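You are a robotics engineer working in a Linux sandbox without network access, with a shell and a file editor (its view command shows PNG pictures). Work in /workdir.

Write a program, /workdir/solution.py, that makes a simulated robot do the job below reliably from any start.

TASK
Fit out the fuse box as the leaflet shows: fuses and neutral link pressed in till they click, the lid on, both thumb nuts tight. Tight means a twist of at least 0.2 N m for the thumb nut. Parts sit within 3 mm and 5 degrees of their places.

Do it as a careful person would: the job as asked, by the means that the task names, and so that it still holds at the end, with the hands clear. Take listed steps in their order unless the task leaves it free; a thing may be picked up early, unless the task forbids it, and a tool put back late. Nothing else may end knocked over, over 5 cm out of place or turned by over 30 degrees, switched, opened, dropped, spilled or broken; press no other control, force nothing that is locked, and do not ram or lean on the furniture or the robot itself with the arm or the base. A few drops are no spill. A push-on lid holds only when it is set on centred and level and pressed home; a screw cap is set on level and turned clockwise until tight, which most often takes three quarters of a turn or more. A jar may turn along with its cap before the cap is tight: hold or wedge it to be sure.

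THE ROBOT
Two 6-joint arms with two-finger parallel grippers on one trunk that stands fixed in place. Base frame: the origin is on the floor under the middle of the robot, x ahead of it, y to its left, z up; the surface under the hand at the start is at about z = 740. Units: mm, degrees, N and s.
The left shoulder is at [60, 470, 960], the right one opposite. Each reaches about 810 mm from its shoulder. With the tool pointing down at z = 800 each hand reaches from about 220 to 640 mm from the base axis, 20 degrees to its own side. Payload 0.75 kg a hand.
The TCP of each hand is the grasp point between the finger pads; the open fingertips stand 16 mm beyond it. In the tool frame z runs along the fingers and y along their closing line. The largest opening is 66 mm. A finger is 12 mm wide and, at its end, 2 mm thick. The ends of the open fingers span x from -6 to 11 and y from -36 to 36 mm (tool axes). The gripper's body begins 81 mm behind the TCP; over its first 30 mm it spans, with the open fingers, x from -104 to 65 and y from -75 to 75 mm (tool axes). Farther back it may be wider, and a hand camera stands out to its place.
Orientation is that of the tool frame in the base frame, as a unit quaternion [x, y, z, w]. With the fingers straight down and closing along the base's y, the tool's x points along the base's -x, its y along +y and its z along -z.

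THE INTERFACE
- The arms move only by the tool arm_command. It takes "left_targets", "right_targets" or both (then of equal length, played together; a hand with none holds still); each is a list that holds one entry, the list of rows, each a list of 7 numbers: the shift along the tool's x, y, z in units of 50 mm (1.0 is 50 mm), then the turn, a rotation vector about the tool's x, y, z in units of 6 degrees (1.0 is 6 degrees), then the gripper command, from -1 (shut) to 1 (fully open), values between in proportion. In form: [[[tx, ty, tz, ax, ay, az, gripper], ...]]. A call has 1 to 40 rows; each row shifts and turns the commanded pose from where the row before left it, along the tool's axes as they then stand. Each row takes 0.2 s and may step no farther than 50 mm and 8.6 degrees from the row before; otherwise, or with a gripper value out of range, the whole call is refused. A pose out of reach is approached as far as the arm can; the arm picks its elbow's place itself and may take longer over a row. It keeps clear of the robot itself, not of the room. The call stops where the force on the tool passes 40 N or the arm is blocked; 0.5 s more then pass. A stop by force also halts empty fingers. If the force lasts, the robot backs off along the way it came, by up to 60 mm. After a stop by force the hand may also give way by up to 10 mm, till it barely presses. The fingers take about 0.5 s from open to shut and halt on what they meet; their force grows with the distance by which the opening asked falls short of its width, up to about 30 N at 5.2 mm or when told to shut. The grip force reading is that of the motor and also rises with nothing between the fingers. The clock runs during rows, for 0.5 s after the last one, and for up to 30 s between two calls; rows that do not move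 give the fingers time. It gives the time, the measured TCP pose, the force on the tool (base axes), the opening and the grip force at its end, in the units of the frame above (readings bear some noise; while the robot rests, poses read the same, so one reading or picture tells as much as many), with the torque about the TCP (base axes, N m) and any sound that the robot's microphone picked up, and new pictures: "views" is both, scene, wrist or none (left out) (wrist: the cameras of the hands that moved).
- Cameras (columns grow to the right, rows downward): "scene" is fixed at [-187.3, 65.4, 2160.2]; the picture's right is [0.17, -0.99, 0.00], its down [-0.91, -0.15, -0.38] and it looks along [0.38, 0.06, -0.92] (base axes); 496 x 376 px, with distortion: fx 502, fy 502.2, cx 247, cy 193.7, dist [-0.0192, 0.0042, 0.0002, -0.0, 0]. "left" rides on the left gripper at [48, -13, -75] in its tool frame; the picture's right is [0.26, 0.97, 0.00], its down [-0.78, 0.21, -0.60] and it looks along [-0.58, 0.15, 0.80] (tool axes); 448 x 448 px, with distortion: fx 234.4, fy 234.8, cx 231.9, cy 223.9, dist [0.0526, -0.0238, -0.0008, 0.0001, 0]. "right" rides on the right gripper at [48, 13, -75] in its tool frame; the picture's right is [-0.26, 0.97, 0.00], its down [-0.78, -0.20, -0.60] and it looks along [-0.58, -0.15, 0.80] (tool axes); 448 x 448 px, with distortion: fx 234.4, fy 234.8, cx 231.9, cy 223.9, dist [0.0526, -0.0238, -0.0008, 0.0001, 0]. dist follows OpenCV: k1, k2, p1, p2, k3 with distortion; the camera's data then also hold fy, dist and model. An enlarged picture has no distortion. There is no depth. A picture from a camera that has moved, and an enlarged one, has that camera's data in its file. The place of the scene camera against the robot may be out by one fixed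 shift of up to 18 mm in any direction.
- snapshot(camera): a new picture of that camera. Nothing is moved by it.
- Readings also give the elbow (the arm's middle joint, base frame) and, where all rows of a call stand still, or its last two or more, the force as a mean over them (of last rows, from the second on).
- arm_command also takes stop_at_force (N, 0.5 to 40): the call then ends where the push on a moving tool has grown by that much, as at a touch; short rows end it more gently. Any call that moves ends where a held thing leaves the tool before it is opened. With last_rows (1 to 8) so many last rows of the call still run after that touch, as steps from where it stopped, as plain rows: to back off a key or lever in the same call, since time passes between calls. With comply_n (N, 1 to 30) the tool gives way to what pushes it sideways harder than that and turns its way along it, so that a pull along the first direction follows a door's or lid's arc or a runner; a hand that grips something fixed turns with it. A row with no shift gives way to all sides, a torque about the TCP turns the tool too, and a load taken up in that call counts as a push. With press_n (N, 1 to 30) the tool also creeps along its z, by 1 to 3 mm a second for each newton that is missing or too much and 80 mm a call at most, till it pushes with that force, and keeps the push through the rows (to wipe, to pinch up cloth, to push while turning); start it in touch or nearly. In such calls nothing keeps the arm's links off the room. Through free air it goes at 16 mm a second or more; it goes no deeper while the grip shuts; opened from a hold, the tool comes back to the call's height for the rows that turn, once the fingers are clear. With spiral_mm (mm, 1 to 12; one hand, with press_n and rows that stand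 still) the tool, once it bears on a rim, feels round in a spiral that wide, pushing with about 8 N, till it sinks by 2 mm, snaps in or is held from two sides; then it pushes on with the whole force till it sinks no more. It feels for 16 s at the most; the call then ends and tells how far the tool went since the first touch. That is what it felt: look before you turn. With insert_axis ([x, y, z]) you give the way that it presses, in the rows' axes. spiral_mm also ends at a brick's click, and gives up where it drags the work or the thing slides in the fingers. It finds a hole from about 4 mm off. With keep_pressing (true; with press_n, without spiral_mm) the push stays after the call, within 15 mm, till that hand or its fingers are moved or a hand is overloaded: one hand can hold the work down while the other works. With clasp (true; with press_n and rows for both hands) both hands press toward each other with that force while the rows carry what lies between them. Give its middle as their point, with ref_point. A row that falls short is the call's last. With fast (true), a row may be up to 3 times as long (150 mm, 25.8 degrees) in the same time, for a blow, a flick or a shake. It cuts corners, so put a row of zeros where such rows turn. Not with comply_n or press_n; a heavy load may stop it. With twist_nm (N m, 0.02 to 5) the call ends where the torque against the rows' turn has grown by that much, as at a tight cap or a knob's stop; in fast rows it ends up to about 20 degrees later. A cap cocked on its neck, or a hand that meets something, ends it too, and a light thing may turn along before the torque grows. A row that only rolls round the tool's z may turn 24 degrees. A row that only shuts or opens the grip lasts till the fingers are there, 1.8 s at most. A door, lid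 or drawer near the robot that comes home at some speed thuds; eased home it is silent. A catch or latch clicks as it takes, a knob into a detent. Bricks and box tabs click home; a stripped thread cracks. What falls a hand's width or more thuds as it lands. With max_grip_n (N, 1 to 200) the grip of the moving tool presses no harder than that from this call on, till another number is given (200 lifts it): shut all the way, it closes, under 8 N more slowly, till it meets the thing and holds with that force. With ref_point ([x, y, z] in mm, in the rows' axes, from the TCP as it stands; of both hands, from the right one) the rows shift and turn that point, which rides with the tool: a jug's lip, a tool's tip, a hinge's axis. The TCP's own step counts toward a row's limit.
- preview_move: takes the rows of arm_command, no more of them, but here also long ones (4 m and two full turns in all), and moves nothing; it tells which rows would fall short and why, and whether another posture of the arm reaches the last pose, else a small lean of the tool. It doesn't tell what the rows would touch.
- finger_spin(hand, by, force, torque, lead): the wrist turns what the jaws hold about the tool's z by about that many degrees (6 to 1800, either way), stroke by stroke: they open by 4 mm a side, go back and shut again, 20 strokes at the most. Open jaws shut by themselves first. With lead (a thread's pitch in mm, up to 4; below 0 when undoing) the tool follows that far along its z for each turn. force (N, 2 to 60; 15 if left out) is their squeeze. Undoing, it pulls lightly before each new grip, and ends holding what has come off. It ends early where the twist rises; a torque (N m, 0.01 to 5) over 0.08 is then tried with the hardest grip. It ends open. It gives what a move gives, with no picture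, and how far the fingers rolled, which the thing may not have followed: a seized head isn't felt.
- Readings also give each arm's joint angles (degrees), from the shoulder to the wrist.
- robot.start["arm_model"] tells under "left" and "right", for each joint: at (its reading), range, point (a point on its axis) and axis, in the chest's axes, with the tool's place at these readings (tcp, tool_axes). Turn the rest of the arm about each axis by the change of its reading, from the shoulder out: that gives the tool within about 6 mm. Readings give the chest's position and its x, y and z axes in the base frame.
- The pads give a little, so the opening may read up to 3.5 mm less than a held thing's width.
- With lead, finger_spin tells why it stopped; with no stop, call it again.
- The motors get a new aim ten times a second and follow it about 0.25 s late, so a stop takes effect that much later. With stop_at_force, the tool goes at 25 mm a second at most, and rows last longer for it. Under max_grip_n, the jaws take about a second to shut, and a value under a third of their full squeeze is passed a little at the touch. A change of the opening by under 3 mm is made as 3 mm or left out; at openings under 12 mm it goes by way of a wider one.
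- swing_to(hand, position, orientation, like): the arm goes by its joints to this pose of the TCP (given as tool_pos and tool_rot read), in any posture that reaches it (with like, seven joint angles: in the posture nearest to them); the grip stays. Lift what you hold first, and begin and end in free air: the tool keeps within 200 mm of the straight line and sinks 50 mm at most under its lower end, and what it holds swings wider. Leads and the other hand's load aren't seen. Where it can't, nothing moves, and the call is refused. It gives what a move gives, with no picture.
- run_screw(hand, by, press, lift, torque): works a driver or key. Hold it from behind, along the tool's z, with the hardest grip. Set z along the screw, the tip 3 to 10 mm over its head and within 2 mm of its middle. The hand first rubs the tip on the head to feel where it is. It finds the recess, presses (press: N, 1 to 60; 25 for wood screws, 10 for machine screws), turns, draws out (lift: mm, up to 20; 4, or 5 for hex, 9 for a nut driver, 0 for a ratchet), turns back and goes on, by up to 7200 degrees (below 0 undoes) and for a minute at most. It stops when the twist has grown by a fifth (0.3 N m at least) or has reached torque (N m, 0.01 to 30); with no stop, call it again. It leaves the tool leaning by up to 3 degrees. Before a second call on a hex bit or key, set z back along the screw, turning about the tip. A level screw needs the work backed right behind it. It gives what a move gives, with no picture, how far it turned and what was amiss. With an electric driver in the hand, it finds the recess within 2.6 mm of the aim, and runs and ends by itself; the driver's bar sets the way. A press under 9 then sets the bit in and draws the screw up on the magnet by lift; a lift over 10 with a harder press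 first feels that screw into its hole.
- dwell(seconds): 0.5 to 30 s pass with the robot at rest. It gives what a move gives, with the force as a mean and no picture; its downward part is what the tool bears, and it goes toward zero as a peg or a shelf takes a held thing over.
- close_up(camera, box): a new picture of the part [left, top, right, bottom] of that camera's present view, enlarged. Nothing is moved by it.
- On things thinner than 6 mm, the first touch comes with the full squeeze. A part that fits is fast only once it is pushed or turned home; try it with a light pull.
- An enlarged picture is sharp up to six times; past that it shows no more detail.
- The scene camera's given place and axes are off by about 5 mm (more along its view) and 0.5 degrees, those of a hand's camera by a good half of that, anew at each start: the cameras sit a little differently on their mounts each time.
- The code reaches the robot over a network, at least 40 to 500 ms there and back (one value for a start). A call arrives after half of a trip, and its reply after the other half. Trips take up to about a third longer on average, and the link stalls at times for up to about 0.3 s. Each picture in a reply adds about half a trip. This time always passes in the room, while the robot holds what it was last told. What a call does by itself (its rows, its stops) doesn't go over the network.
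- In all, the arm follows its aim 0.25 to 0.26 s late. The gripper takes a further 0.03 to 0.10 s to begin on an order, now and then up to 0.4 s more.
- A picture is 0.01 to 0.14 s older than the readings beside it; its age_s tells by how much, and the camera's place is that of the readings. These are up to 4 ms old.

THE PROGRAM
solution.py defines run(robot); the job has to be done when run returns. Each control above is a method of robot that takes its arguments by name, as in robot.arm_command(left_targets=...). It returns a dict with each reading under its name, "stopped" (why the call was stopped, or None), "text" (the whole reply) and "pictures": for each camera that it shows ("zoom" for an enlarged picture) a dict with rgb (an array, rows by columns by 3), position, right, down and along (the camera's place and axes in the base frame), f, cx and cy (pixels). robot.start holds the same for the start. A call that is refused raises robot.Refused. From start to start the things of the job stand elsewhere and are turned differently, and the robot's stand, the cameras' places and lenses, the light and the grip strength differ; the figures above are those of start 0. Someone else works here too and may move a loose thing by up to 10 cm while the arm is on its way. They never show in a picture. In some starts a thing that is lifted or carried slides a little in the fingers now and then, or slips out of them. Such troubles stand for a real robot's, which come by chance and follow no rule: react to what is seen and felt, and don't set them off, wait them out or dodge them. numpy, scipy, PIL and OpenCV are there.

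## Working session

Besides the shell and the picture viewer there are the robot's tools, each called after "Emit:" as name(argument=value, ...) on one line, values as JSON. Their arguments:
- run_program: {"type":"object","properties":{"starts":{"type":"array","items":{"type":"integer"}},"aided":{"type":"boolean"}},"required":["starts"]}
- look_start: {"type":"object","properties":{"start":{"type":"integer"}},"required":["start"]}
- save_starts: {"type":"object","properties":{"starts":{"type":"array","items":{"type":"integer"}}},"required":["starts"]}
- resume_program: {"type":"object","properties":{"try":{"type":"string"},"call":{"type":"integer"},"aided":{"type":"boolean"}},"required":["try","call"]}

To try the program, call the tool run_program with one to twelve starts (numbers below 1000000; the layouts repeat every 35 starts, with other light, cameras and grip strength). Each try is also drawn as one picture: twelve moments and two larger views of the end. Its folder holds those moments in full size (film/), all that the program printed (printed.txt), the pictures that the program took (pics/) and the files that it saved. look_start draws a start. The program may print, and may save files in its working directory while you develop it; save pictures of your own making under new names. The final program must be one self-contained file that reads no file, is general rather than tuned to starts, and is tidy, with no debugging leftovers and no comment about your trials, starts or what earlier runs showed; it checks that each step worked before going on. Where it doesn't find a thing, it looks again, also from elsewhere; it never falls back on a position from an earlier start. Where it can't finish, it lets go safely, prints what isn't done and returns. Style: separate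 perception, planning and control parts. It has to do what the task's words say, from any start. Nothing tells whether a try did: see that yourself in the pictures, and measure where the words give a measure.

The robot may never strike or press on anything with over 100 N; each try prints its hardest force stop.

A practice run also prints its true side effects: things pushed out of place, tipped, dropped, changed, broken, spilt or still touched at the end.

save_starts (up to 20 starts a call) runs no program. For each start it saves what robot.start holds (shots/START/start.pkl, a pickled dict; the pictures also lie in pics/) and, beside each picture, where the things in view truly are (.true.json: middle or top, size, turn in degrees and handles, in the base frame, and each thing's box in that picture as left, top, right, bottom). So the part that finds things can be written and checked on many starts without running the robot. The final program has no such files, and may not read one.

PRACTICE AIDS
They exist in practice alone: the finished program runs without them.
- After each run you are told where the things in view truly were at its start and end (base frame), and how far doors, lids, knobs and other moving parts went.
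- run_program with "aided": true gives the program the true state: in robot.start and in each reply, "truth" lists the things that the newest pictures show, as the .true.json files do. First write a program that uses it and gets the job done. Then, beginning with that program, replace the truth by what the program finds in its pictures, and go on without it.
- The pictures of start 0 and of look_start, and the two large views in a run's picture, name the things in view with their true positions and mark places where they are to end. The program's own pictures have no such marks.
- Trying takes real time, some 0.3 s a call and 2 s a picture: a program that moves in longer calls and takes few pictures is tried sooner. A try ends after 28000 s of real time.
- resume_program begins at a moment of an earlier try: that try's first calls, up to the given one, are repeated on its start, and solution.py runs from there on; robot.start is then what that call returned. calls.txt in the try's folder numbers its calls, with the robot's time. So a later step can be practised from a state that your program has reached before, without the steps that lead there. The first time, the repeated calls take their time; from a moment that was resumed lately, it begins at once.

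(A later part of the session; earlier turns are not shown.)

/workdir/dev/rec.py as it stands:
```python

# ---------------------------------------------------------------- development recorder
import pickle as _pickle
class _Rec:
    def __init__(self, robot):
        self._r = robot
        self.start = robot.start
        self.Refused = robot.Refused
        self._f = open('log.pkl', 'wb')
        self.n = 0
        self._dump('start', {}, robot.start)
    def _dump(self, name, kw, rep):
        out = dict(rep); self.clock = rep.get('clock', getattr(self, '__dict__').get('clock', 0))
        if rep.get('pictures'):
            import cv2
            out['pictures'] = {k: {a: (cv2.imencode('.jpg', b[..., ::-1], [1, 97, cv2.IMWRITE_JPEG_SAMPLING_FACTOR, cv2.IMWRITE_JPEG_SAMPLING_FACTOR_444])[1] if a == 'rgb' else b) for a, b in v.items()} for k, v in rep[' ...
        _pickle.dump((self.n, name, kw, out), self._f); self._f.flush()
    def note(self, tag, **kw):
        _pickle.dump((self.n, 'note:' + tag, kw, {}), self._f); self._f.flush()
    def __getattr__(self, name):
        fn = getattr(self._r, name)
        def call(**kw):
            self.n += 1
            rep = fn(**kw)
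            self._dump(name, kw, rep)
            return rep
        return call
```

```bash
cd /workdir; cat src/70_job.py | head -300
```

```text
# =====================================================================================
# The job: the leaflet's steps, each done, checked and, if need be, done again.
# =====================================================================================

ON_TABLE, IN_HAND, IN_SEAT = spread(9, 9, 0.2, 0.2, 0.2, 12), spread(3, 0.4, 4, 1, 11, 0.8), spread(2, 2, 6, 3, 3, 2)
SWEEP = np.array([(250, 600), (280, 330), (550, 560), (550, 250), (280, 60), (550, -20), (280, -250), (550, -280)])
ROUND_NUT, NUT_GAP, TIGHT = pose((0, 0, 6.5 + TIP[2]), DOWN), 46.0, 0.4


class Job:
    def __init__(self, robot):
        self.robot, self.world = robot, World()
        readers = []
        self.hands = {side: Hand(robot, side, self.world, readers) for side in SIDES}
        self.planner = Planner(self.world, {side: hand.drive.kinematics for side, hand in self.hands.items()})
        self.done, self.upset = [], False

    # ---- getting about

    def terrain(self, hand):
        """What a hand and its load have to keep clear of."""
        other = self.other(hand)
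        return self.planner.terrain([hand.load, other.load], aloft=[] if other.parked else other.solids())

    def travel(self, hand, T, terrain):
        last = hand.tool.reading_for(T) + hand.tool.offsets
        if not np.isfinite(last).all():
            raise Trouble("out of reach")
        path = self.planner.path(hand.side, hand.drive.posture + hand.tool.offsets, last, hand.bulk(), terrain)
        hand.follow(path - hand.tool.offsets)

    def clear_above(self, hand, T, terrain, pulls=(0,)):
        """The pose, raised until the hand and its load have room all round, and drawn toward the shoulder by
        the first of the pulls that brings it within reach."""
        inward = unit((hand.drive.kinematics.shoulder - T[:3, 3]) * (1, 1, 0))
        poses = np.array([[pose(pull * inward + rise * EZ) @ T for pull in pulls] for rise in range(0, 150, 5)])
        reached = hand.reaches(poses)
        poses = poses[np.arange(len(poses)), reached.argmax(axis=1)][reached.any(axis=1)]
        if not len(poses):
            raise Trouble("out of reach")
        return poses[np.argmax(np.minimum(terrain.level(poses, hand.bulk()), 4))]

    def go_above(self, hand, T):
        terrain = self.terrain(hand)
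        self.travel(hand, self.clear_above(hand, T, terrain, range(0, 70, 5)), terrain)

    def withdraw(self, hand):
        """Lifts the hand straight up until it has room."""
        hand.line(self.clear_above(hand, shift(z=20) @ hand.pose, self.planner.terrain([hand.load])), 8.0)

    def park(self, hand):
        """Takes a hand out to its side, clear of the other arm and of the scene camera's view."""
        if not hand.parked:
            sign = 1 if hand.side == "left" else -1
            arm = hand.drive.kinematics
            q = arm.inverse(pose((220, 760 * sign, 1100), rot(60 * sign * EZ) @ DOWN))
            q[5] = np.clip(hand.drive.posture[5], -90, 90)
            self.travel(hand, arm.forward(q), self.terrain(hand))
            hand.parked = True

    def other(self, hand):
        return self.hands[SIDES[hand.side == "left"]]

    # ---- looking

    def fingers(self):
        return [hand.fingers() for hand in self.hands.values() if not hand.parked]

    def look(self, hand, thing, leeway):
        """Takes a picture and updates the box and a thing from it. Tells whether the thing was seen.
        If the other hand is watching, that has the first say."""
        watched = self.other(hand).watching and self.look(self.other(hand), thing, 2 * leeway)
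        view = hand.picture()
        for landmark in [self.world.box, *(lid for lid in self.world.all(LID) if lid.seat)]:
            self.world.observe(view, hand.camera, landmark, self.fingers())
        return self.world.observe(view, hand.camera, thing, self.fingers(), None if watched else leeway) or watched

    def peer(self, hand, point, distance, way=-EZ):
        """Takes an empty hand to where its camera has a point in view. Tells whether there is such a place."""
        terrain = self.terrain(hand)
        tools = self.planner.viewpoints(hand.side, hand.mount, point, distance, terrain, way)
        if len(tools):
            hand.open(FULL_GAP)
            self.travel(hand, tools[0], terrain)
        return len(tools) > 0

    def peer_at(self, point, distance):
        """Has the nearer hand peer at a point, with the other out of its way. Gives that hand, if it got there."""
        hand = self.hands["left" if point[1] > 0 else "right"]
        self.park(self.other(hand))
        return hand if self.peer(hand, point, distance) else None

    def review(self, thing):
        """Looks from near by whether a thing truly lies as it seemed to from afar."""
        hand = self.peer_at(apply(thing.pose, thing.shape.centre), 150 + thing.shape.radius)
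        if hand:
            self.examine(hand, thing)

    def watch(self, hand, target):
        """Posts the other hand where it sees the face of a plate that the holding hand sees only edge on."""
        watcher, middle = self.other(hand), apply(target, hand.load.shape.centre) + 25 * EZ
        across = target[:3, 1] * np.sign(target[:3, 1] @ (middle - watcher.drive.kinematics.shoulder))
        watcher.watching = self.peer(watcher, middle, 250, unit(across - 0.7 * EZ))

    def examine(self, hand, thing):
        """Has a close look at a thing that is to be picked up. Tells whether it lies as was thought."""
        world, view, before = self.world, hand.picture(), thing.pose
        world.observe(view, hand.camera, world.box, self.fingers())
        fit = world.locate(view, hand.camera, thing, self.fingers(), ON_TABLE)
        if thing.parent is None and world.recognise(view, hand.camera, thing, self.fingers(), fit):
            return False
        if fit.count < FEW_POINTS or fit.support < SEEN:
            raise Trouble(f"the {thing.kind.name} isn't where it was")
        world.update(view, hand.camera, thing, fit, ON_TABLE)
        for other in world.things:
            gap = np.linalg.norm((other.pose - thing.pose)[:2, 3]) - other.shape.radius - thing.shape.radius
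            if other.known and other is not thing and other.kind.grips and other.seat is None and gap < 15:
                world.observe(view, hand.camera, other, self.fingers())
        return np.linalg.norm(between(before, thing.pose)) < 14

    def overhead_view(self):
        """The table from above, joined from enlarged pictures of the scene camera."""
        whole = View(self.robot.snapshot(camera="scene")["pictures"]["scene"])
        points = np.array([(x, y, TABLE_Z) for x in range(200, 741, 20) for y in range(-470, 771, 20)])
        pixels = whole.project(apply(inv(whole.pose), points))
        pixels, size = pixels[whole.shows(pixels, 0)], whole.size * whole.f / 1500
        views = [whole]
        for left in np.arange(pixels[:, 0].min(), pixels[:, 0].max(), size[0] - 3):
            rows = pixels[(pixels[:, 0] >= left) & (pixels[:, 0] < left + size[0]), 1]
            for upper in np.arange(rows.min(), rows.max(), size[1] - 3):
                corner = np.minimum((left, upper), whole.size - size)
                reply = self.robot.close_up(camera="scene", box=np.r_[corner, corner + size].astype(int).tolist())
                views.append(View(reply["pictures"]["zoom"]))
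        return top_view(views)

    def survey(self):
        """Checks from above that the loose things are where they were, and finds those that aren't."""
        world = self.world
        for hand in self.hands.values():
            self.park(hand)
        top = self.overhead_view()
        if world.table is None:
            world.overhead.put(None, top.pose, spread(12, 0.5))
        top.pose = world.overhead.pose
        arms = [(Shape(solids, 50.0), T) for hand in self.hands.values() for solids, T in hand.solids()]
        for thing in world.things:
            if thing.known and thing.parent is None and thing is not world.box:
                thing.known = world.observe(top, world.overhead, thing, arms, ON_TABLE) is not False
        finder = world.discover(top, world.overhead, arms)
        if world.table is None:
            corners = top.rays(cv2.convexHull(cv2.findNonZero(finder.table))[:, 0]) * top.f
            world.table = apply(top.pose, corners)[:, :2].astype(np.float32)

    def sweep(self):
        """Looks over the table with the hands' cameras while a thing is missing, first where it was last."""
        world, spots = self.world, list(SWEEP)
        while spots:
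            missing = [thing for thing in world.things if not thing.known]
            if not missing:
                break
            if missing[0].pose[2, 3] > 0:
                spots.sort(key=lambda spot: np.linalg.norm(spot - missing[0].pose[:2, 3]))
            hand = self.peer_at(np.r_[spots.pop(0), TABLE_Z], 290)
            if hand:
                view = hand.picture()
                world.observe(view, hand.camera, world.box, self.fingers())
                world.discover(top_view([view]), hand.camera, self.fingers(), 1.2 * FAIR_MATCH)

    def calibrate(self, hand, thing, looks):
        """Ties a hand, its camera and the scene camera together by looking at a thing from several sides."""
        self.park(self.other(hand))
        terrain, rolls = self.planner.terrain(), []
        for T in self.planner.viewpoints(hand.side, hand.mount, apply(thing.pose, thing.shape.centre), 270, terrain):
            roll = hand.tool.reading_for(T)[5]
            if len(rolls) < looks and all(abs(roll - other) > 70 for other in rolls):
                rolls.append(roll)
                hand.open(FULL_GAP - 15 * len(rolls))
                self.travel(hand, T, terrain)
                view, fingers = hand.picture(), hand.fingers()
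                fit = self.world.match(view, hand.camera, hand.tool, fingers[0], ())
                if fit.support > SEEN:
                    self.world.accept(view, hand.camera, hand.tool, fingers[0], fit)
                self.world.observe(view, hand.camera, thing, [hand.fingers()])
                for near in self.world.things:
                    if near.known and near is not thing and near.kind is not LEAFLET:
                        self.world.observe(view, hand.camera, near, [hand.fingers()])

    # ---- handling

    def take(self, hand, thing, grip):
        """Picks a thing up. Returns with an empty hand if it doesn't lie as the plan supposed."""
        self.park(self.other(hand))
        approach = self.planner.approaches(hand.side, thing, [grip], self.planner.terrain([thing]))[1][0]
        hand.open(grip.to_take)
        self.go_above(hand, shift(z=25) @ thing.pose @ approach @ shift(z=-55))
        if not self.examine(hand, thing):
            return
        top = apply(thing.pose, thing.shape.points)[:, 2].max()
        rise = top + 9 - apply(thing.pose @ approach, TIP)[2]
        hand.line(shift(z=rise) @ thing.pose @ approach, 12.0)
        if not self.examine(hand, thing):
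            return self.withdraw(hand)
        hand.settle(shift(z=rise) @ thing.pose @ approach, 2.0)
        thing.failed_grips.append(grip)
        if not hand.lower(thing.pose @ approach):
            raise Trouble(f"something is in the way of the fingers at the {thing.kind.name}")
        hand.settle(thing.pose @ approach, 1.3, 2)
        self.grasp(hand, thing, grip)
        thing.failed_grips.clear()
        self.withdraw(hand)

    def grasp(self, hand, thing, grip):
        """Shuts the fingers on a thing. They centre it, and square it up unless they stay too far apart."""
        offset = between(np.eye(4), inv(thing.pose @ grip.pose) @ hand.pose)
        excess = hand.shut() - grip.width
        if not -5 < excess < 4.5 or hand.drive.gap < 0.3:
            raise Trouble(f"the fingers didn't close on the {thing.kind.name}")
        askew = np.clip(excess / 2.5, 0, 1)
        thing.put(hand.tool, inv(grip.pose @ nudge(np.eye(4), offset * (1, 0, 1, askew, 1, askew))),
                  spread(1.0, 0.6 + askew, 1.0, 1.5 + 3 * askew, 2.0, 1.2 + 3 * askew))
        hand.carry(thing, grip)

    def check_load(self, hand):
        """Looks at how the thing sits in the fingers now. Tells whether it was seen."""
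        thing = hand.load
        if not hand.holds():
            raise Trouble(f"the {thing.kind.name} has left the fingers")
        pivot = lever(thing.local[:3, 3] - TIP + 6 * EZ)
        thing.doubt(pivot @ spread(0.3, 0.1, 0.3, 0.2, 0.6, 0.2) @ pivot.T)
        return any(self.look(hand, thing, times * pivot @ IN_HAND @ pivot.T) for times in (1, 5))

    def release(self, hand, gap, parent):
        thing = hand.load
        thing.ride(parent)
        hand.carry(None)
        hand.open(gap)
        return thing

    def put_down(self, hand, target):
        """Sets the held thing down on the table."""
        thing = hand.load
        self.go_above(hand, shift(z=30) @ target @ inv(thing.local))
        seen = self.check_load(hand)
        T = target @ inv(thing.local)
        free = hand.lower(shift(z=6) @ T, 22.0)
        hand.line(shift(z=-3.5) @ T if free else hand.pose, 2.5, 0)
        self.release(hand, hand.grip.to_take, None)
        thing.doubt(spread(1.5, 1.5, 3, 4, 4, 2))
        thing.rest()
        thing.fallen |= not (seen and free)
        self.withdraw(hand)

    def hand_over(self, giver, move):
        """Passes the held thing to the other hand."""
        thing, taker, grip = giver.load, self.other(giver), move.onward
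        self.travel(giver, move.target @ inv(thing.local), self.terrain(giver))
        self.check_load(giver)
        giver.settle(move.target @ inv(thing.local), 3.0)
        taker.open(grip.to_take + 6)
        poses = np.array([thing.pose @ grip.pose @ shift(z=-back) for back in (150, 120, 90)])
        self.travel(taker, poses[taker.reaches(poses).argmax()], self.terrain(taker))
        taker.line(thing.pose @ grip.pose @ shift(z=-75), 16.0)
        for back in (28, 0):
            if not self.look(taker, thing, IN_HAND):
                raise Trouble(f"the {thing.kind.name} can't be seen in the other hand")
            taker.line(thing.pose @ grip.pose @ shift(z=-back), 9.0)
        taker.settle(thing.pose @ grip.pose, 1.2)
        self.grasp(taker, thing, grip)
        giver.carry(None)
        giver.open(20)
        giver.line(giver.pose @ shift(z=-70), 12.0)
        self.park(giver)

    def fit(self, hand, seat, target):
        """Brings the held thing into its seat."""
        thing, box = hand.load, self.world.box
        local = min((seat.pose @ twin for twin in thing.kind.twins),
                    key=lambda T: np.linalg.norm(between(box.pose @ T, target)[3:]))

        def goal(offset=np.eye(4)):
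            """The tool's pose for the thing to be at an offset from its seat, by what is known now."""
            return box.pose @ local @ offset @ inv(thing.local)

        def miss():
            return inv(box.pose @ local) @ thing.pose

        if thing.kind is NUT:
            local = local @ turn(z=2 * ROLL_LIMIT - hand.roll_room(goal()))
            self.catch_thread(hand, seat, goal)
            self.release(hand, hand.grip.to_take, box)
        else:
            if thing.kind is PARTITION and not self.other(hand).watching:
                self.go_above(hand, goal(shift(z=seat.entry + 25)))
                self.watch(hand, target)
            clicks = hand.drive.clicks
            self.enter(hand, seat, goal, miss)
            self.press(hand, seat, goal, miss, clicks)
            self.release(hand, hand.grip.to_leave, box)
```

```bash
cd /workdir; cat src/70_job.py | tail -n +301
```

```text
            thing.doubt(spread(0.7, 1.0))
            self.withdraw(hand)
            if not seat.clicks:
                self.inspect(hand, seat, thing, miss)
        thing.seat = seat

    def inspect(self, hand, seat, thing, miss):
        """Makes sure that a thing sits in its seat, with a second look from elsewhere if it seems not to."""
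        seen = self.look(hand, thing, IN_SEAT)
        if not (seen and seat.holds(miss())) and self.peer(hand, apply(thing.pose, thing.shape.centre), 130 + thing.shape.radius):
            seen = self.look(hand, thing, 4 * IN_SEAT)
        if seen is False and thing.kind is not PARTITION:
            self.lose(thing)
        if not (thing.known and seat.holds(miss())):
            raise Trouble(f"the {thing.kind.name} doesn't sit in its place")

    def hover(self, hand, goal, offset):
        """Brings the held thing to an offset from its seat, just above the mouth, looking twice on the way."""
        self.go_above(hand, shift(z=15) @ goal(offset))
        if not self.check_load(hand) and hand.load.kind is not PARTITION:
            raise Trouble(f"the {hand.load.kind.name} has shifted in the fingers")
        hand.settle(shift(z=max(hand.above(goal(offset)), 8)) @ goal(offset), 4.0)
        if not hand.lower(shift(z=1) @ goal(offset), 30.0):
            raise Trouble(f"something is in the way of the {hand.load.kind.name}")
        self.check_load(hand)
        hand.settle(goal(offset), 1.2)

    def enter(self, hand, seat, goal, miss):
        """Leads the held thing into the mouth of its seat, more boldly each time that it meets the rim."""
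        thing = hand.load
        terrain, costs = self.planner.terrain([thing]), dict(seat.LEAD_COSTS)
        for lead in costs:
            tools = np.array([goal(T) for T in seat.way_in(lead, 0)[::4]])
            each = self.planner.tool_costs(hand.side, tools, np.full(len(tools), hand.drive.gap), terrain, 0)
            costs[lead] += np.minimum(each, 60).mean() + 100 * (not hand.reaches(tools).all())
        leads = sorted(costs, key=costs.get)
        for attempt in range(5):
            way = seat.way_in(leads[attempt % 2 if costs[leads[1]] < costs[leads[0]] + 5 else 0], 0.9 * attempt)
            self.hover(hand, goal, way[0])
            hand.trace([goal(T) for T in way[1:]], np.zeros((len(way) - 1, 3)))
            if self.check_load(hand) and seat.receives(miss(), way[-1]):
                return
            hand.line(shift(z=max(seat.entry + 12 - miss()[2, 3], 8)) @ hand.pose, push=0)
        raise Trouble(f"the {thing.kind.name} didn't enter")

    def press(self, hand, seat, goal, miss, clicks):
        """Slides the held thing down its seat and presses it home, harder if need be."""
        for _ in range(2):
            if hand.above(goal()) > 4 or np.linalg.norm(between(hand.pose, goal())[:2]) > 1.2:
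                hand.line(goal(shift(z=min(3, hand.above(goal())))), 3.0, 0)
        hand.line(goal(shift(z=-1)), 2.0, 4.0, 3)
        for force in seat.presses:
            with contextlib.suppress(Trouble):
                hand.line(hand.pose, push=force, least=6)
            hand.ease()
            self.check_load(hand)
            if hand.drive.clicks > clicks if seat.clicks else seat.holds(miss(), 0.65):
                return
            hand.line(goal(shift(z=miss()[2, 3] - 1)), push=4.0, least=3)
        hand.ease()
        if not seat.holds(miss(), 0.4 if seat.clicks else 1.5):
            raise Trouble(f"the {hand.load.kind.name} didn't go home")

    def catch_thread(self, hand, seat, goal):
        """Sets the held nut on its stud and gives it a first turn, after which it has to resist a pull."""
        for _ in range(4):
            self.hover(hand, goal, shift(z=seat.entry + 4))
            hand.line(goal(shift(z=seat.entry - 4)), 2.0, 2.0)
            hand.roll(hand.roll_room(), twist_nm=TIGHT / 2)
            low = hand.pose
            hand.line(low, push=-9.0, least=4)
            if hand.above(low) < 3.5:
                return hand.line(low, push=0, least=3)
            hand.line(shift(z=12) @ hand.pose, push=0)
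        raise Trouble("the thumb nut didn't catch on its thread")

    def regrip(self, hand, seat, squeeze):
        """Rolls the open fingers back round a nut on its stud, keeping them centred, and shuts them again."""
        T = self.world.box.pose @ seat.pose @ ROUND_NUT
        hand.open(NUT_GAP)
        hand.settle(T @ turn(z=heading(inv(T) @ hand.pose)), 2.5, 3)
        if not hand.roll(hand.roll_room() - 2 * ROLL_LIMIT, twist_nm=0.5):
            raise Trouble("something is in the way of the fingers round the thumb nut")
        hand.settle(T @ turn(z=heading(inv(T) @ hand.pose)), 1.2, 3)
        if abs(hand.shut(squeeze) - NUT_WIDTH + 1.5) > 3.5:
            raise Trouble("the fingers didn't close on the thumb nut")

    def screw_down(self, hand, seat):
        """Runs a nut down with a light grip, which slips when it is home, and tightens it with a firm one."""
        for _ in range(16):
            self.regrip(hand, seat, 12.0)
            if not hand.roll(hand.roll_room(), 12.0, twist_nm=0.1):
                self.regrip(hand, seat, FULL_SQUEEZE)
                for step in range(8):
                    hand.roll(6.0, 3.5)
                    if hand.drive.twist > (TIGHT if step < 6 else 0.8 * TIGHT):
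                        return
        raise Trouble("the thumb nut doesn't get tight")

    def tighten(self, nut):
        """Screws a nut that has caught on its stud all the way down."""
        seat, T = nut.seat, self.world.box.pose @ nut.seat.pose @ ROUND_NUT
        hand = min(self.hands.values(), key=lambda h: (h.parked, np.linalg.norm(h.drive.kinematics.shoulder - T[:3, 3])))
        if hand.parked:
            hand.open(NUT_GAP)
            self.go_above(hand, shift(z=30) @ T @ turn(z=hand.roll_room(T) - 2 * ROLL_LIMIT))
            if not self.look(hand, nut, IN_SEAT):
                self.lose(nut)
                raise Trouble("the thumb nut has come off")
        self.screw_down(hand, seat)
        hand.open(NUT_GAP)
        nut.put(self.world.box, seat.pose, spread(1.0, 1.0))
        self.withdraw(hand)
        self.look(hand, nut, IN_SEAT)

    @staticmethod
    def lose(thing):
        thing.known, thing.fallen, thing.seat = False, True, None
        thing.ride(None)

    def recover(self):
        """Gets the hands free after a step went wrong, and takes stock. A partition is kept in the hand, as
        it wouldn't stand on the table."""
        for hand in self.hands.values():
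            if hand.parked:
                continue
            if hand.load and not hand.holds():
                self.lose(hand.load)
                hand.carry(None)
            if hand.load is None and hand.drive.jaws < -0.99:
                hand.open(max(hand.drive.gap + 7, 14))
            self.withdraw(hand)
        self.unload(but=PARTITION)
        if not self.held():
            self.survey()
            self.sweep()

    def unload(self, but=None):
        for thing, (side, grip) in self.held().items():
            place = None if thing.kind is but else self.planner.resting_place(side, thing, grip)
            if place is not None:
                self.put_down(self.hands[side], place)

    # ---- the steps

    def held(self):
        return {hand.load: (hand.side, hand.grip) for hand in self.hands.values() if hand.load}

    def choose(self, seat):
        """The first move for the thing that is easiest to bring to a seat, and that thing."""
        held = self.held()
        things = [thing for thing in held or self.world.all(seat.kind) if thing.known and thing.seat is None]
        moves = [self.planner.next_move(thing, seat, self.planner.terrain([thing]), held.get(thing)) for thing in things]
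        options = [(move, thing) for move, thing in zip(moves, things) if move]
        if not options:
            for thing in () if held else things:
                self.review(thing)
            raise Trouble(f"no way to bring a {seat.kind.name} to its seat")
        return min(options, key=lambda option: option[0].cost)

    def carry(self, seat, move, thing):
        hand = self.hands[move.side]
        if hand.load is None:
            self.take(hand, thing, move.grip)
        if hand.load is None:
            return
        if move.final:
            self.fit(hand, seat, move.target)
        elif move.onward:
            self.hand_over(hand, move)
        else:
            self.put_down(hand, move.target)

    def advance(self, seat):
        """Makes the next move toward filling a seat. Tells whether it is done."""
        for thing in self.world.things:
            if thing.seat is seat:
                if thing.kind is NUT:
                    self.tighten(thing)
                return True
        self.carry(seat, *self.choose(seat))
        return False

    def ready_nuts(self):
        """Moves a nut that the lid would be in the way of. Tells whether there was none."""
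        world, planner = self.world, self.planner
        lidded = [(LID.shape.solids, world.box.pose @ LID_SEAT.pose)]
        for nut, seat in zip(world.all(NUT), STEPS[-1]):
            if nut.known and self.held().keys() <= {nut}:
                later = planner.terrain([nut, *world.all(LID)], lidded)
                early = planner.next_move(nut, seat, planner.terrain([nut]), self.held().get(nut), later)
                late = planner.next_move(nut, seat, later)
                if early and not early.final and (self.held() or late is None or early.cost < late.cost - 3):
                    self.carry(seat, early, nut)
                    return False
        return True

    def persist(self, name, step):
        """Repeats a step until it is done, and recovers from trouble in between. Tells whether it got done."""
        setbacks = 0
        for _ in range(16):
            try:
                if self.upset:
                    self.recover()
                self.upset = False
                if step():
                    return True
            except Trouble as trouble:
                print(f"{name}: {trouble}")
                setbacks, self.upset = setbacks + 1, True
                if setbacks > 5:
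                    break
        return False

    def get_ready(self):
        """Finds the things and tunes both hands to the pictures."""
        self.survey()
        if not (self.world.rack.known and self.world.box.known):
            raise Trouble("the fuse box or the rack isn't to be seen")
        self.calibrate(self.hands["right"], self.world.rack, 2)
        self.calibrate(self.hands["left"], self.world.box, 3)
        self.sweep()
        return True

    def let_go(self):
        """Puts down whatever is still held and takes the hands away."""
        self.unload()
        for hand in self.hands.values():
            self.park(hand)
        return True

    def work(self):
        seats = list(itertools.chain(*STEPS))
        if self.world.table is not None or self.persist("getting ready", self.get_ready):
            for seat in seats:
                if seat in self.done:
                    continue
                if seat is LID_SEAT:
                    self.persist("thumb nuts", self.ready_nuts)
                if not self.persist(seat.name, lambda: self.advance(seat)):
                    break
                self.done.append(seat)
        self.persist("letting go", self.let_go)
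        left = [seat.name for seat in seats if seat not in self.done]
        print("Not done: " + ", ".join(left) if left else "The fuse box is fitted out.")


def run(robot):
    Job(robot).work()
```

```bash
cd /workdir; cat src/60_drive.py src/65_hand.py; cat dev/harness.py; cat dev/build.sh
```

```text
# =====================================================================================
# Control, first layer: one arm's motors. Postures here are the ones that the motors read.
# =====================================================================================

ROW_SHIFT, ROW_TURN, CALL_ROWS = 50.0, 6.0, 40
FULL_GAP, FULL_SQUEEZE = 66.0, 200.0


def read_tool(reply, side):
    return pose(reply[side + "_tool_pos"], Rotation.from_quat(reply[side + "_tool_rot"]).as_matrix())


class Trouble(Exception):
    """A step didn't go as planned."""


class Drive:
    """Leads the joints through postures. A joint trails its command by an amount that depends on the way
    it turns; that lag is predicted, learnt from each free move and added to the command. The joints are
    springs, so a push is made by commanding them beyond where they are held."""

    DEGREES_PER_NM = np.array([0.67, 0.216, 0.25, 0.9, 0.6, 2.0])

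    def __init__(self, robot, side, readers):
        self.robot, self.side, self.readers = robot, side, readers
        self.kinematics = Kinematics(robot.start, side)
        self.command, self.jaws, self.push, self.burden = None, 1.0, np.zeros(3), 0.0
        self.learnt = np.zeros((2, 6))
        self.clicks = 0
        self.read(robot.start)

    def take(self, reply):
        """Passes a reply on to all who read it, for an arm at rest creeps too."""
        for reader in self.readers:
            reader.read(reply)
        return reply

    def read(self, reply):
        self.reply = reply
        self.tool = read_tool(reply, self.side)
        self.posture = self.kinematics.inverse(self.tool)
        if not np.isfinite(self.posture).all():
            self.posture = np.array(reply[self.side + "_joint angles"])[REAL_JOINTS]
        self.gap = reply[self.side + "_finger_gap"]
        self.twist = -self.tool[:3, 2] @ reply[self.side + "_torque"]
        self.clicks += any(sound in str(reply.get("heard")) for sound in ("snap", "click"))

    def lag(self, q, way, push=np.zeros(3)):
        """Command less posture for joints that turn backward (-1), turn forward (1) or rest (0)."""
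        weight = self.kinematics.weight(q)
        middle = np.array([0, -0.2, 0, 0, 0, 0]) - weight * (0, 0.11, 0.125, 0.6, 0, 0)
        half = np.array([0.17, 0.16, 0, 0.18, 0.22, 0.2]) + np.abs(weight) * (0, 0.09, 0.13, 0, 0, 0)
        give = self.DEGREES_PER_NM * ((push + self.burden * EZ) @ self.kinematics.jacobian(q)[:3]) / RAD / 1000
        return middle + give + self.learnt.mean(axis=0) + way * (half + (self.learnt[1] - self.learnt[0]) / 2)

    def anchor(self):
        """Makes the commanded pose known again, by asking for the pose that the hand has."""
        T = self.kinematics.forward(self.posture + self.lag(self.posture, 0))
        try:
            self.take(self.robot.swing_to(hand=self.side, position=T[:3, 3].tolist(),
                                          orientation=Rotation.from_matrix(T[:3, :3]).as_quat().tolist(),
                                          like=list(self.reply[self.side + "_joint angles"])))
        except self.robot.Refused:
            T = self.tool
        self.command, self.push = T, np.zeros(3)

    def send(self, commands, **options):
        """Plays commanded poses, a row each, or more where they are far apart."""
        rows, last = [], self.command
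        for T in commands:
            start, step = last, between(last, T)
            count = int(max(np.linalg.norm(step[:3]) / 48, np.linalg.norm(step[3:]) / 8.3)) + 1
            for k in range(count):
                before, last = last, nudge(start, step * (k + 1) / count)
                row = inv(before) @ last
                rows.append([*(row[:3, 3] / ROW_SHIFT).tolist(), *(rotvec(row[:3, :3]) / ROW_TURN).tolist(), self.jaws])
        self.command = None
        for first in range(0, len(rows), CALL_ROWS):
            reply = self.take(self.robot.arm_command(**{self.side + "_targets": [rows[first:first + CALL_ROWS]]}, **options))
            if reply["stopped"]:
                self.push = np.zeros(3)
                raise Trouble(reply["stopped"])
        self.command = last

    def follow(self, path, pushes=None):
        """Goes through the postures of a path and comes to rest at the last: in free air, or with a push
        for each of them. A push that is left from before dies away."""
        if self.command is None:
            self.anchor()
        path, free = np.asarray(path), pushes is None and not self.push.any()
        if pushes is None:
            pushes = np.linspace(self.push, np.zeros(3), len(path) + 1)[1:]
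        steps = np.diff(np.vstack([self.posture, path]), axis=0)
        moved = np.abs(steps).sum(axis=0) > 0.02
        ways = np.sign(steps) * moved
        aims = [q + self.lag(q, way, force) for q, way, force in zip(path, ways, pushes)]
        aims += [aims[-1], path[-1] + self.lag(path[-1], 0, pushes[-1])]
        self.push = pushes[-1]
        self.send(self.kinematics.forward(np.clip(aims, *(self.kinematics.range + (1, -1)).T)))
        missed = path[-1] - self.posture
        if free and np.linalg.norm(between(self.tool, self.kinematics.forward(path[-1])) * (1, 1, 1, 4, 4, 4)) > 24:
            self.command = None
            raise Trouble(f"the {self.side} arm was held up")
        if free and np.abs(missed).max() < 1.5:
            for edge, way in enumerate(SIGNS):
                self.learnt[edge] += np.clip(missed, -0.4, 0.4) * np.where(ways[-1] == way, 0.55, 0.25) * moved

    def roll(self, degrees, pace, **options):
        """Turns the last joint alone, by at most pace degrees a row. Tells whether it went all the way."""
        if self.command is None:
            self.anchor()
        count, last = int(abs(degrees) / pace) + 1, self.command @ turn(z=degrees)
        rows, self.command = [[0, 0, 0, 0, 0, degrees / count / ROW_TURN, self.jaws]] * count, None
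        if not self.take(self.robot.arm_command(**{self.side + "_targets": [rows]}, **options))["stopped"]:
            self.command = last
        return self.command is not None

    def set_jaws(self, gap, squeeze=FULL_SQUEEZE):
        """Opens or shuts the fingers with the arm at rest."""
        if self.command is None:
            self.anchor()
        self.jaws = float(np.clip(2 * gap / FULL_GAP - 1, -1, 1))
        self.send([self.command] * 2, max_grip_n=squeeze)


# =====================================================================================
# Control, second layer: a hand that goes to true poses and looks at things.
# =====================================================================================

ROLL_LIMIT = 160.0


class Hand:
    def __init__(self, robot, side, world, hands):
        self.robot, self.side = robot, side
        self.drive = Drive(robot, side, hands)
        self.tool = Tool(world.belief, self.drive.kinematics, self.drive.posture)
        self.mount = inv(self.drive.tool) @ View(robot.start["pictures"][side]).pose
        self.camera = Frame(world.belief, self.mount, spread(2.5, 0.4), self.tool)
        self.load, self.grip, self.parked, self.watching = None, None, False, False
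        hands.append(self)

    def read(self, reply):
        self.drive.read(reply)
        self.tool.read(self.drive.posture)

    @property
    def pose(self):
        return self.tool.pose

    def bulk(self):
        """Points of the gripper and its load, in the tool's frame."""
        points = GRIPPER.points(self.drive.gap)
        return points if self.load is None else np.vstack([points, apply(self.load.local, self.load.kind.hull)])

    def solids(self):
        """The gripper, the arm's links and the load as (solids, pose) pairs."""
        arm = self.drive.kinematics
        elbow, wrist = arm.chain(self.drive.posture)[:2]
        links = [Solid([end + corner for end in ends for corner in itertools.product((-half, half), repeat=3)], FINGER, 0)
                 for ends, half in (((arm.shoulder, elbow), 50), ((elbow, wrist), 32))]
        load = [(self.load.shape.solids, self.load.pose)] if self.load else []
        return [(GRIPPER.solids(self.drive.gap), self.pose), (links, np.eye(4)), *load]

    def carry(self, thing, grip=None):
        self.load, self.grip = thing, grip or self.grip
        self.drive.burden = thing.kind.weight if thing else 0.0

    def reaches(self, poses):
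        low, high = (self.drive.kinematics.range + (1.5, -1.5)).T
        postures = self.tool.reading_for(poses)
        return np.all((postures > low) & (postures < high), axis=-1) & (postures[..., 2] > 24)

    def follow(self, path, pushes=None):
        if not np.isfinite(path).all():
            raise Trouble("out of reach")
        self.parked = self.watching = False
        self.drive.follow(path, pushes)

    def trace(self, poses, pushes=None):
        """Goes through poses, a row each. With pushes, which may be zero, it expects to be held back."""
        path = self.tool.reading_for(np.array(poses))
        if np.abs(np.diff(np.vstack([self.drive.posture, path]), axis=0)).max() > 25:
            raise Trouble("the wrist would flip")
        self.follow(path, pushes)

    def line(self, T, step=6.0, push=None, least=1):
        """Goes straight to a pose; a downward push grows on the way."""
        start = self.pose
        change = between(start, T)
        count = int(max(np.linalg.norm(change[:3]) / step, np.linalg.norm(change[3:]) / 4, least - 1)) + 1
        self.trace([nudge(start, change * (k + 1) / count) for k in range(count)],
                   None if push is None else np.linspace(self.drive.push, -push * EZ, count + 1)[1:])

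    def settle(self, T, within, tries=3):
        """Goes to a pose in free air, again and again until it is there."""
        for _ in range(tries):
            miss = between(self.pose, T)
            if np.linalg.norm(miss * (1, 1, 0.4, 0.5, 0.5, 0.5)) < within:
                break
            self.line(T)

    def above(self, T):
        return self.pose[2, 3] - T[2, 3]

    def lower(self, T, stride=18.0):
        """Goes down onto a pose in stages. Tells whether the way was free."""
        stages = max(1, int(round(self.above(T) / stride)))
        for left in np.linspace(self.above(T), 0, stages + 1)[1:]:
            self.line(shift(z=left) @ T, 5.0)
            if self.above(T) - left > 5:
                return False
        return True

    def ease(self):
        """Takes the push off and stays."""
        self.line(self.pose, push=0, least=3)

    def open(self, gap):
        if abs(self.drive.gap - gap) > 1.5 or self.drive.jaws < -0.99:
            self.drive.set_jaws(gap)

    def shut(self, squeeze=FULL_SQUEEZE):
        self.drive.set_jaws(0, squeeze)
        return self.drive.gap

    def holds(self):
        return self.drive.gap > max(self.grip.width - 6, 0.3)

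    def roll(self, degrees, pace=23.0, **options):
        return self.drive.roll(degrees, pace, **options)

    def roll_room(self, T=None):
        """How far the hand can roll clockwise from a pose, or from where it is."""
        posture = self.drive.posture if T is None else self.tool.reading_for(T)
        return ROLL_LIMIT - self.drive.kinematics.sense * posture[5]

    def picture(self):
        view = View(self.robot.snapshot(camera=self.side)["pictures"][self.side])
        view.pose = self.camera.pose
        view.hidden = silhouette(view, [(finger_shape(self.drive.gap), inv(self.camera.local))], 8)
        return view

    def fingers(self):
        return finger_shape(self.drive.gap), self.pose

# ---------------------------------------------------------------- development harness
import time as _time, glob as _glob, traceback as _tb, json as _json, os as _os
np.set_printoptions(precision=1, suppress=True, linewidth=170)
_G = globals()
def _constants():
    c = {'class:' + k: v for k, v in _G.items() if isinstance(v, type) and v.__module__ == Job.__module__}
    for k, v in _G.items():
        if isinstance(v, Kind):
            c['kind:' + k] = v; c['shape:' + k] = v.shape
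            for i, g in enumerate(v.grips): c[f'grip:{k}:{i}'] = g
    for s in itertools.chain(*STEPS): c['seat:' + s.name] = s
    return c
def _save(job, path):
    ids = {id(v): k for k, v in _constants().items()}; ids[id(job.robot)] = 'robot'
    class P(_pickle.Pickler):
        def persistent_id(self, o): return ids.get(id(o))
    for h in job.hands.values(): h.drive.reply = {k: v for k, v in h.drive.reply.items() if k != 'pictures'}
    with open(path, 'wb') as f: P(f).dump(job)
def _load(path, robot):
    c = _constants(); c['robot'] = robot
    class U(_pickle.Unpickler):
        def persistent_load(self, k): return c[k]
    with open(path, 'rb') as f: return U(f).load()
_S = dict(robot=None, log=None, t0=0, job=None)
def _say(*a):
    print(f"{_S['robot'].n:4d} {_time.time() - _S['t0']:5.0f}s", *a, file=_S['log'], flush=True)
def _wrap(cls, name, before=None, after=None):
    if not hasattr(cls, name): return
    fn = getattr(cls, name)
    def w(*a, **k):
        if before: before(*a, **k)
        r = fn(*a, **k)
        if after: after(r, *a, **k)
        return r
    setattr(cls, name, w)
def _name(world, frame):
    return f'{frame.kind.name}#{world.things.index(frame)}' if isinstance(frame, Thing) else 'fingers'
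def _after_match(fit, world, view, camera, frame, shape, others, leeway=None, *a, **k):
    if fit.count < 8: return
    guess = frame.seen_from(camera)[0]; d = between(guess, fit.pose); R = camera.pose[:3, :3]
    _S['robot'].note('match', name=_name(world, frame), guess=guess, fit=fit.pose, support=fit.support, count=fit.count, camera=camera.pose,
                     things=[(t.kind.name, t.pose) for t in world.things if t.known], tools={s: (h.pose, h.drive.gap) for s, h in _S['job'].hands.items()})
    _say(f"      see{'+' if leeway is not None else ' '} {_name(world, frame):18s} sup {fit.support:.2f} n {fit.count:3d} d", np.r_[R @ d[:3], R @ d[3:]])
def _ck(job, *a, **k):
    r = _S['robot']
    r.dwell(seconds=0.5)
    _save(job, f"ck_{r.n}_{r.clock:.1f}.pkl")
def _lean(T): return int(round(np.sign(T[2, 0]) * angle(T[:3, 2], -EZ)))
def _after_follow(r, hand, path, push=None):
    push = None if push is None else push[-1]
    d = hand.drive; e = between(d.kinematics.forward(path[-1]), d.tool); rep = d.reply
    snd = [l for l in rep['text'].split('\n') if any(w in l.lower() for w in ('sound', 'click', 'thud', 'crack', 'hear'))]
    _say(f"    {hand.side[0]} rows {len(path):2d} at", hand.pose[:3, 3], 'miss', e, 'F', np.array(rep[hand.side + '_force']), f'gap {d.gap:.1f}', '' if push is None else f'push {push}', snd or '')
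_wrap(World, 'match', after=_after_match)
_wrap(Hand, 'follow', after=_after_follow)
_wrap(Hand, 'roll', after=lambda r, h, deg, *a, **k: _say(f'    roll {deg:.0f}', r, 'at', h.pose[:3, 3], f'q6 {h.drive.posture[5]:.1f} T {h.drive.twist:.2f} gap {h.drive.gap}', h.drive.reply[h.side + '_force'], h.drive.reply['stopped'], h.drive.reply.get('heard'), [(t['centre'], t['yaw']) for t in h.drive.reply.get('truth', []) if 'nut' in t['name'] and t['centre'][2] > 800]))
_wrap(Hand, 'shut', after=lambda r, h, *a: _say('   shut', r, h.drive.reply[h.side + '_gripper_force']))
for _n in ('choose', 'survey', 'fit', 'hand_over', 'screw_on'): _wrap(Job, _n, before=_ck if _n in ('choose',) else None)
for _n in ('survey', 'calibrate', 'put_down', 'hand_over', 'withdraw', 'park', 'recover', 'catch_thread', 'screw_down', 'enter', 'press', 'hover', 'inspect', 'release', 'tighten', 'let_go', 'ready_nuts', 'sweep', 'review', 'peer', 'unload'):
    _wrap(Job, _n, before=(lambda n: lambda job, *a, **k: _say('  ' + n, *[x.side for x in a if isinstance(x, Hand)]))(_n))
_wrap(Job, 'take', before=lambda job, hand, thing, grip: _say('TAKE', hand.side, _name(job.world, thing), apply(thing.pose, thing.shape.centre), 'width', grip.width, 'lean', _lean(thing.pose @ grip.pose), 'q', hand.tool.reading_for(thing.pose @ grip.pose)))
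_wrap(Job, 'fit', before=lambda job, hand, seat, target: _say('FIT', hand.side, seat.name, 'lean', _lean(target @ hand.grip.pose), 'q', hand.tool.reading_for(target @ hand.grip.pose), 'offsets', hand.tool.offsets))
def _maybe_drop(job, hand, T):
    D = _S.get('drops')
    if hand.load and D and D[0][0] in hand.load.kind.name:
        _, axis, deg = D.pop(0); ter = job.terrain(hand); thing = hand.load
        if axis == 'seat':
            P = shift(*deg) @ T
            P = job.clear_above(hand, P, ter, range(0, 70, 5))
        else:
            ax = thing.pose[:3, 'xyz'.index(axis)]
            for d, up, s in itertools.product((deg, 0.75 * deg, 0.5 * deg, 0), (50, 80, 110), SIGNS):
                P = nudge(hand.pose, np.r_[0, 0, up, s * d * ax])
                if hand.reaches(P) and strain(hand.tool.reading_for(P)) < 30 and ter.level(P, hand.bulk())[0] >= 4: break
            _say('TEST DROP', thing.kind.name, axis, s * d, up)
        job.travel(hand, P, ter)
        hand.drive.set_jaws(66); hand.drive.set_jaws(0)
        raise Trouble('test drop')
_wrap(Job, 'go_above', before=_maybe_drop)
_wrap(World, 'spot', after=lambda r, w, t, *a: _say('  SPOT', _name(w, t), apply(t.pose, t.shape.centre), 'up', t.pose[2, :3], 'yaw %.0f' % heading(t.pose)) if t.fallen or _S['robot'].n > 16 else None)
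_holds = Seat.holds
def _h(T, share=1.0):
    r = _holds(T, share); _say('   HOLDS', share, r, between(np.eye(4), T)); return r
Seat.holds = staticmethod(_h)
_wrap(Seat, 'receives', after=lambda r, s, T, aim: _say('   RECEIVES', r, between(np.eye(4), T)))
_wrap(Job, 'tighten', after=lambda r, job, nut: _say('   NUT', between(nut.seat.pose, nut.local)))
_wrap(Job, 'press', after=lambda r, job, hand, seat, goal, miss, clicks: _say('   PRESSED', seat.name, between(np.eye(4), miss()), 'clicks', hand.drive.clicks - clicks))
_wrap(Trouble, '__init__', before=lambda e, *a: _say('TROUBLE', *a))
def run(robot):
    robot = _Rec(robot); _S.update(robot=robot, log=open('dev.txt', 'w'), t0=_time.time())
    try:
        if robot.start['clock'] > 1:
            f = sorted(_glob.glob(f"/workdir/runs/*/ck_*_{robot.start['clock']:.1f}.pkl"))
            cfg = _json.load(open('/workdir/dev/cfg.json')) if _os.path.exists('/workdir/dev/cfg.json') else {}
            f = f[-1] if f else cfg['ck']
            job = _load(f, robot); robot.n = int(f.split('ck_')[1].split('_')[0]); _say('resumed', f)
        else:
            job = Job(robot)
        _S['job'] = job
        cfg = _json.load(open('/workdir/dev/cfg.json')) if _os.path.exists('/workdir/dev/cfg.json') else {}
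        _st = _os.getcwd().split('start')[-1]
        only = cfg.get('only', {}).get(_st)
        _S['drops'] = cfg.get('drop', {}).get(_st)
        if only: job.done = [s for s in itertools.chain(*STEPS) if not any(o in s.name for o in only)]
        if cfg.get('script'): exec(open(cfg['script']).read(), dict(_G, job=job, robot=robot))
        else: job.work()
    except Exception:
        _say(_tb.format_exc()); print(_tb.format_exc()[-600:])
    print('calls', robot.n, 'real %.0f s' % (_time.time() - _S['t0']), 'cpu %.0f s' % _time.process_time())
#!/bin/bash
cd /workdir
if [ "$1" = dev ]; then cat src/*.py dev/rec.py dev/harness.py > solution.py; else cat src/*.py > solution.py; fi
python3 -c "exec(open('solution.py').read())" && wc -l solution.py
```

```bash
cd /workdir; sed -n 45,131p src/20_shapes.py; cat dev/t30.py; cat dev/ck.py; cat dev/ed.py
```

```text
            jaw = ((3.4, 15.2), (6.4, 15.2), (6.4, 42.6), (5.5, 42.6), (3.4, 38.9))
            solids += [bar(span(s, 29.65, 38.9), [(y + t * a, z) for a, z in jaw], COPPER) for t in SIGNS]
    for y, s in itertools.product(GUIDES, SIGNS):
        cheek = ((1.9, 6), (4.95, 6), (4.95, 27.9), (1.9, 24.2))
        solids += [bar(span(s, 35.1, 44.55), [(y + t * a, z) for a, z in cheek], GREY, 0.5) for t in SIGNS]
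        solids.append(block(span(s, 44.55, 46.8), (y - 4.95, y + 4.95), (6, 27.9), GREY, 0.5))
        if y:
            solids += [lathe(s * 58, y, ((6, 5.5), (29.9, 5.5)), (150, 151, 147), 0.4),
                       lathe(s * 58, y, ((29.9, 3.05), (40.9, 3.05), (43.1, 1.75)), (165, 166, 162), 0.4, 14)]
    for x, y in POSTS:
        solids += [lathe(x, y, ((6, 6.6), (84.7, 6.6)), (150, 151, 147)),
                   lathe(x, y, ((84.7, 2.7), (94.5, 2.7), (STUD_TOP, 2.0)), STEEL, 0.6, 14)]
    return Shape(solids, 2.5)


def blades(start):
    section = [(t * y, z) for t in SIGNS for y, z in ((3, 23.9), (3, 11), (2, 8.9))]
    return [bar(span(s, start, 39), section, WHITE) for s in SIGNS]


def fuse_shape():
    solids = [block(23.4, 14.1, (0.2, 39.8), WHITE), *blades(27.9)]
    for s in SIGNS:
        solids += [block(span(s, 23.4, 27.9), 14.5, (0, 39.8), METAL),
                   block(span(s, 24.7, 26.5), 7, (39.8, 47.8), METAL, 0.6)]
    return Shape(solids, 1.2)


def link_shape():
    return Shape([block(27.2, 10.8, (0.3, 25.7), BLUE), block(21.8, 6.8, (25.7, 47.7), BLUE), *blades(27.2)], 1.2)


def grommet_shape(half):
    flange = ((8.8, 0), (8.8, 25.5), (3.55, 25.5), (2.45, 23), (2.45, 2.5), (3.55, 0))
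    solids = [bar((-half, half), [(s * y, z) for y, z in flange], BLACK) for s in SIGNS]
    return Shape([*solids, block(half - 5, 2.4, (0, 25.5), BLACK)], 1.0)


def partition_shape():
    """Its faces mirror their surroundings at a slant, so that its lower edge is hardly to be trusted."""
    shape = Shape([block(44, 1.5, (0, 66), ORANGE)], 1.2)
    shape.weight = np.interp(shape.sample[:, 2], (0, 15), (0.15, 1.0))
    return shape


def cover_shape(colour):
    holes = [lathe(x, 0, ((7, 3.5), (7.1, 3.5)), (50, 50, 35), 1.0, 14) for x in (-48, 48)]
    return Shape([block(82, 10, (0, 7), colour), block(21.7, 5.7, (7, 23.8), colour, 0.6), *holes], 1.2)


def nut_shape():
    return Shape([lathe(0, 0, ((7.7, 13.5), (20, 13.5)), RED, 1.0, 28), lathe(0, 0, ((0, 7), (7.7, 7)), RED, 0.3),
                  lathe(0, 0, ((20, 3.1), (20.1, 3.1)), (45, 15, 15), 1.0, 14)], 1.2)


def lid_shape():
    top = LID_HEIGHT
    solids = [block(94.9, 105.9, (0, top), SMOKE, 0.5), block(7.4, 34.7, (top, 76), WHITE)]
    solids[0].clear = True
    for radius, lift, colour in ((24.2, 0.1, (65, 65, 60)), (19.0, 0.2, (215, 195, 45))):
        corners = [(radius, 0), (-radius / 2, 0.81 * radius), (-radius / 2, -0.81 * radius)]
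        solids.append(prism(np.array(corners) - (50.8, 0), (top, top + lift), colour, 2.0))
    for x, y in POSTS:
        solids += [lathe(x, y, ((top, 7.5), (top + 0.1, 7.5)), (200, 202, 200), 1.5),
                   lathe(x, y, ((top, 4.5), (top + 0.2, 4.5)), (120, 130, 140), 2.0, 16)]
    return Shape(solids, 1.6)


def rack_shape():
    rails = [block(33.7, span(s, 2, 8.9) + np.array(y), (6, 21.8), (100, 65, 28)) for y in RACK_SLOTS for s in SIGNS]
    return Shape([block(33.7, 61.8, (0, 6), WOOD), *rails], 2.0)


def finger_shape(gap):
    """Both fingers in the tool's frame. Only their fronts are true enough to be fitted."""
    sections = ((16, -0.45, 9.5, -0.4, 0.5), (-25, -14.8, 17.7, 3.4, 18.5), (-38, -20, 21, 4.5, 24),
                (-52, -25, 30, 6, 26), (-66, -25, 28, 7, 25))
    solids = [Solid([(x, s * (gap / 2 + y), z) for z, x0, x1, y0, y1 in part for x in (x0, x1) for y in (y0, y1)],
                    FINGER, weight)
              for s in SIGNS for part, weight in ((sections[:2], 1), (sections[1:3], 0), (sections[2:], 0))]
    shape = Shape(solids, 1.0)
    shape.weight = np.where(shape.sample[:, 2] > -23, shape.weight, 1e-6)
    return shape


def leaflet_shape():
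    return Shape([Solid([(x + t, y, z) for x, z in ((0, 0), (134, 265)) for t in (0, 3) for y in (-210, 210)], WHITE)], 4.0)
from ck import *
from t10 import lean
np.set_printoptions(precision=1, suppress=True, linewidth=170)
run,name=sys.argv[1],sys.argv[2]; seat=SEATS[name]
jobs=[ck(run,int(n)) for n in sys.argv[3:]]
hand=[h for h in jobs[-1].hands.values() if h.load][0]; g=hand.grip; idx=jobs[-1].world.things.index(hand.load)
parts=[so.skin(10) for so in GRIPPER.BODY]
print('grip',seat.kind.grips.index(g),g.pose[:3,3],g.cost,g.fits)
for job in jobs:
    W=job.world; P=job.planner; t=W.things[idx]; ter=P.terrain([t]); print('box',W.box.pose[:3,3],between(np.eye(4),W.box.pose)[3:])
    goals=[W.box.pose@seat.pose@tw for tw in t.kind.twins]
    fc={s:P.fit_costs(s,seat,goals,t.kind.grips,ter) for s in SIDES}
    print({s:np.sort(fc[s].min(axis=0))[:6] for s in SIDES}, fc[hand.side][:,seat.kind.grips.index(g)])
    for G in goals:
        row=[]
        for off in [np.eye(4)]+[seat.way_in(e,0)[4] for e in seat.LEAD_COSTS][:2]:
            T=G@off@g.pose; q=P.arms[hand.side].inverse(T)
            row.append(f"{strain(q):4.1f} r{np.isfinite(P.arms[hand.side].inverse(shift(z=40)@T)[2]):d} b{''.join(str(ter.level(T,p)[0]) for p in parts)} f{ter.level(T,GRIPPER.finger_points(g.to_leave))[0]} q{q}")
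        print('  ',f'{lean(G@g.pose):4.0f}',' | '.join(row))
from core import *
import core, pickle as _pickle
_src=open('/workdir/dev/harness.py').read()
_G=vars(core)
def constants():
    c = {'class:' + k: v for k, v in _G.items() if isinstance(v, type)}
    for k, v in _G.items():
        if isinstance(v, Kind):
            c['kind:' + k] = v; c['shape:' + k] = v.shape
            for i, g in enumerate(v.grips): c[f'grip:{k}:{i}'] = g
    for s in itertools.chain(*STEPS): c['seat:' + s.name] = s
    c['robot']=None
    return c
def ck(run,n):
    f=glob.glob(f'/workdir/runs/{run}/ck_{n}_*.pkl')[0]; c=constants()
    class U(_pickle.Unpickler):
        def persistent_load(self, k): return c[k]
    return U(open(f,'rb')).load()
SEATS={s.name:s for s in itertools.chain(*STEPS)}
def sub(path, old, new):
    path='/workdir/'+path; s=open(path).read(); assert s.count(old)==1, (path, s.count(old), old); open(path,'w').write(s.replace(old,new))
def span(path, a, b, new):
    path='/workdir/'+path; s=open(path).read(); i=s.index(a); j=s.index(b,i) if b else len(s); open(path,'w').write(s[:i]+new+s[j:])
```

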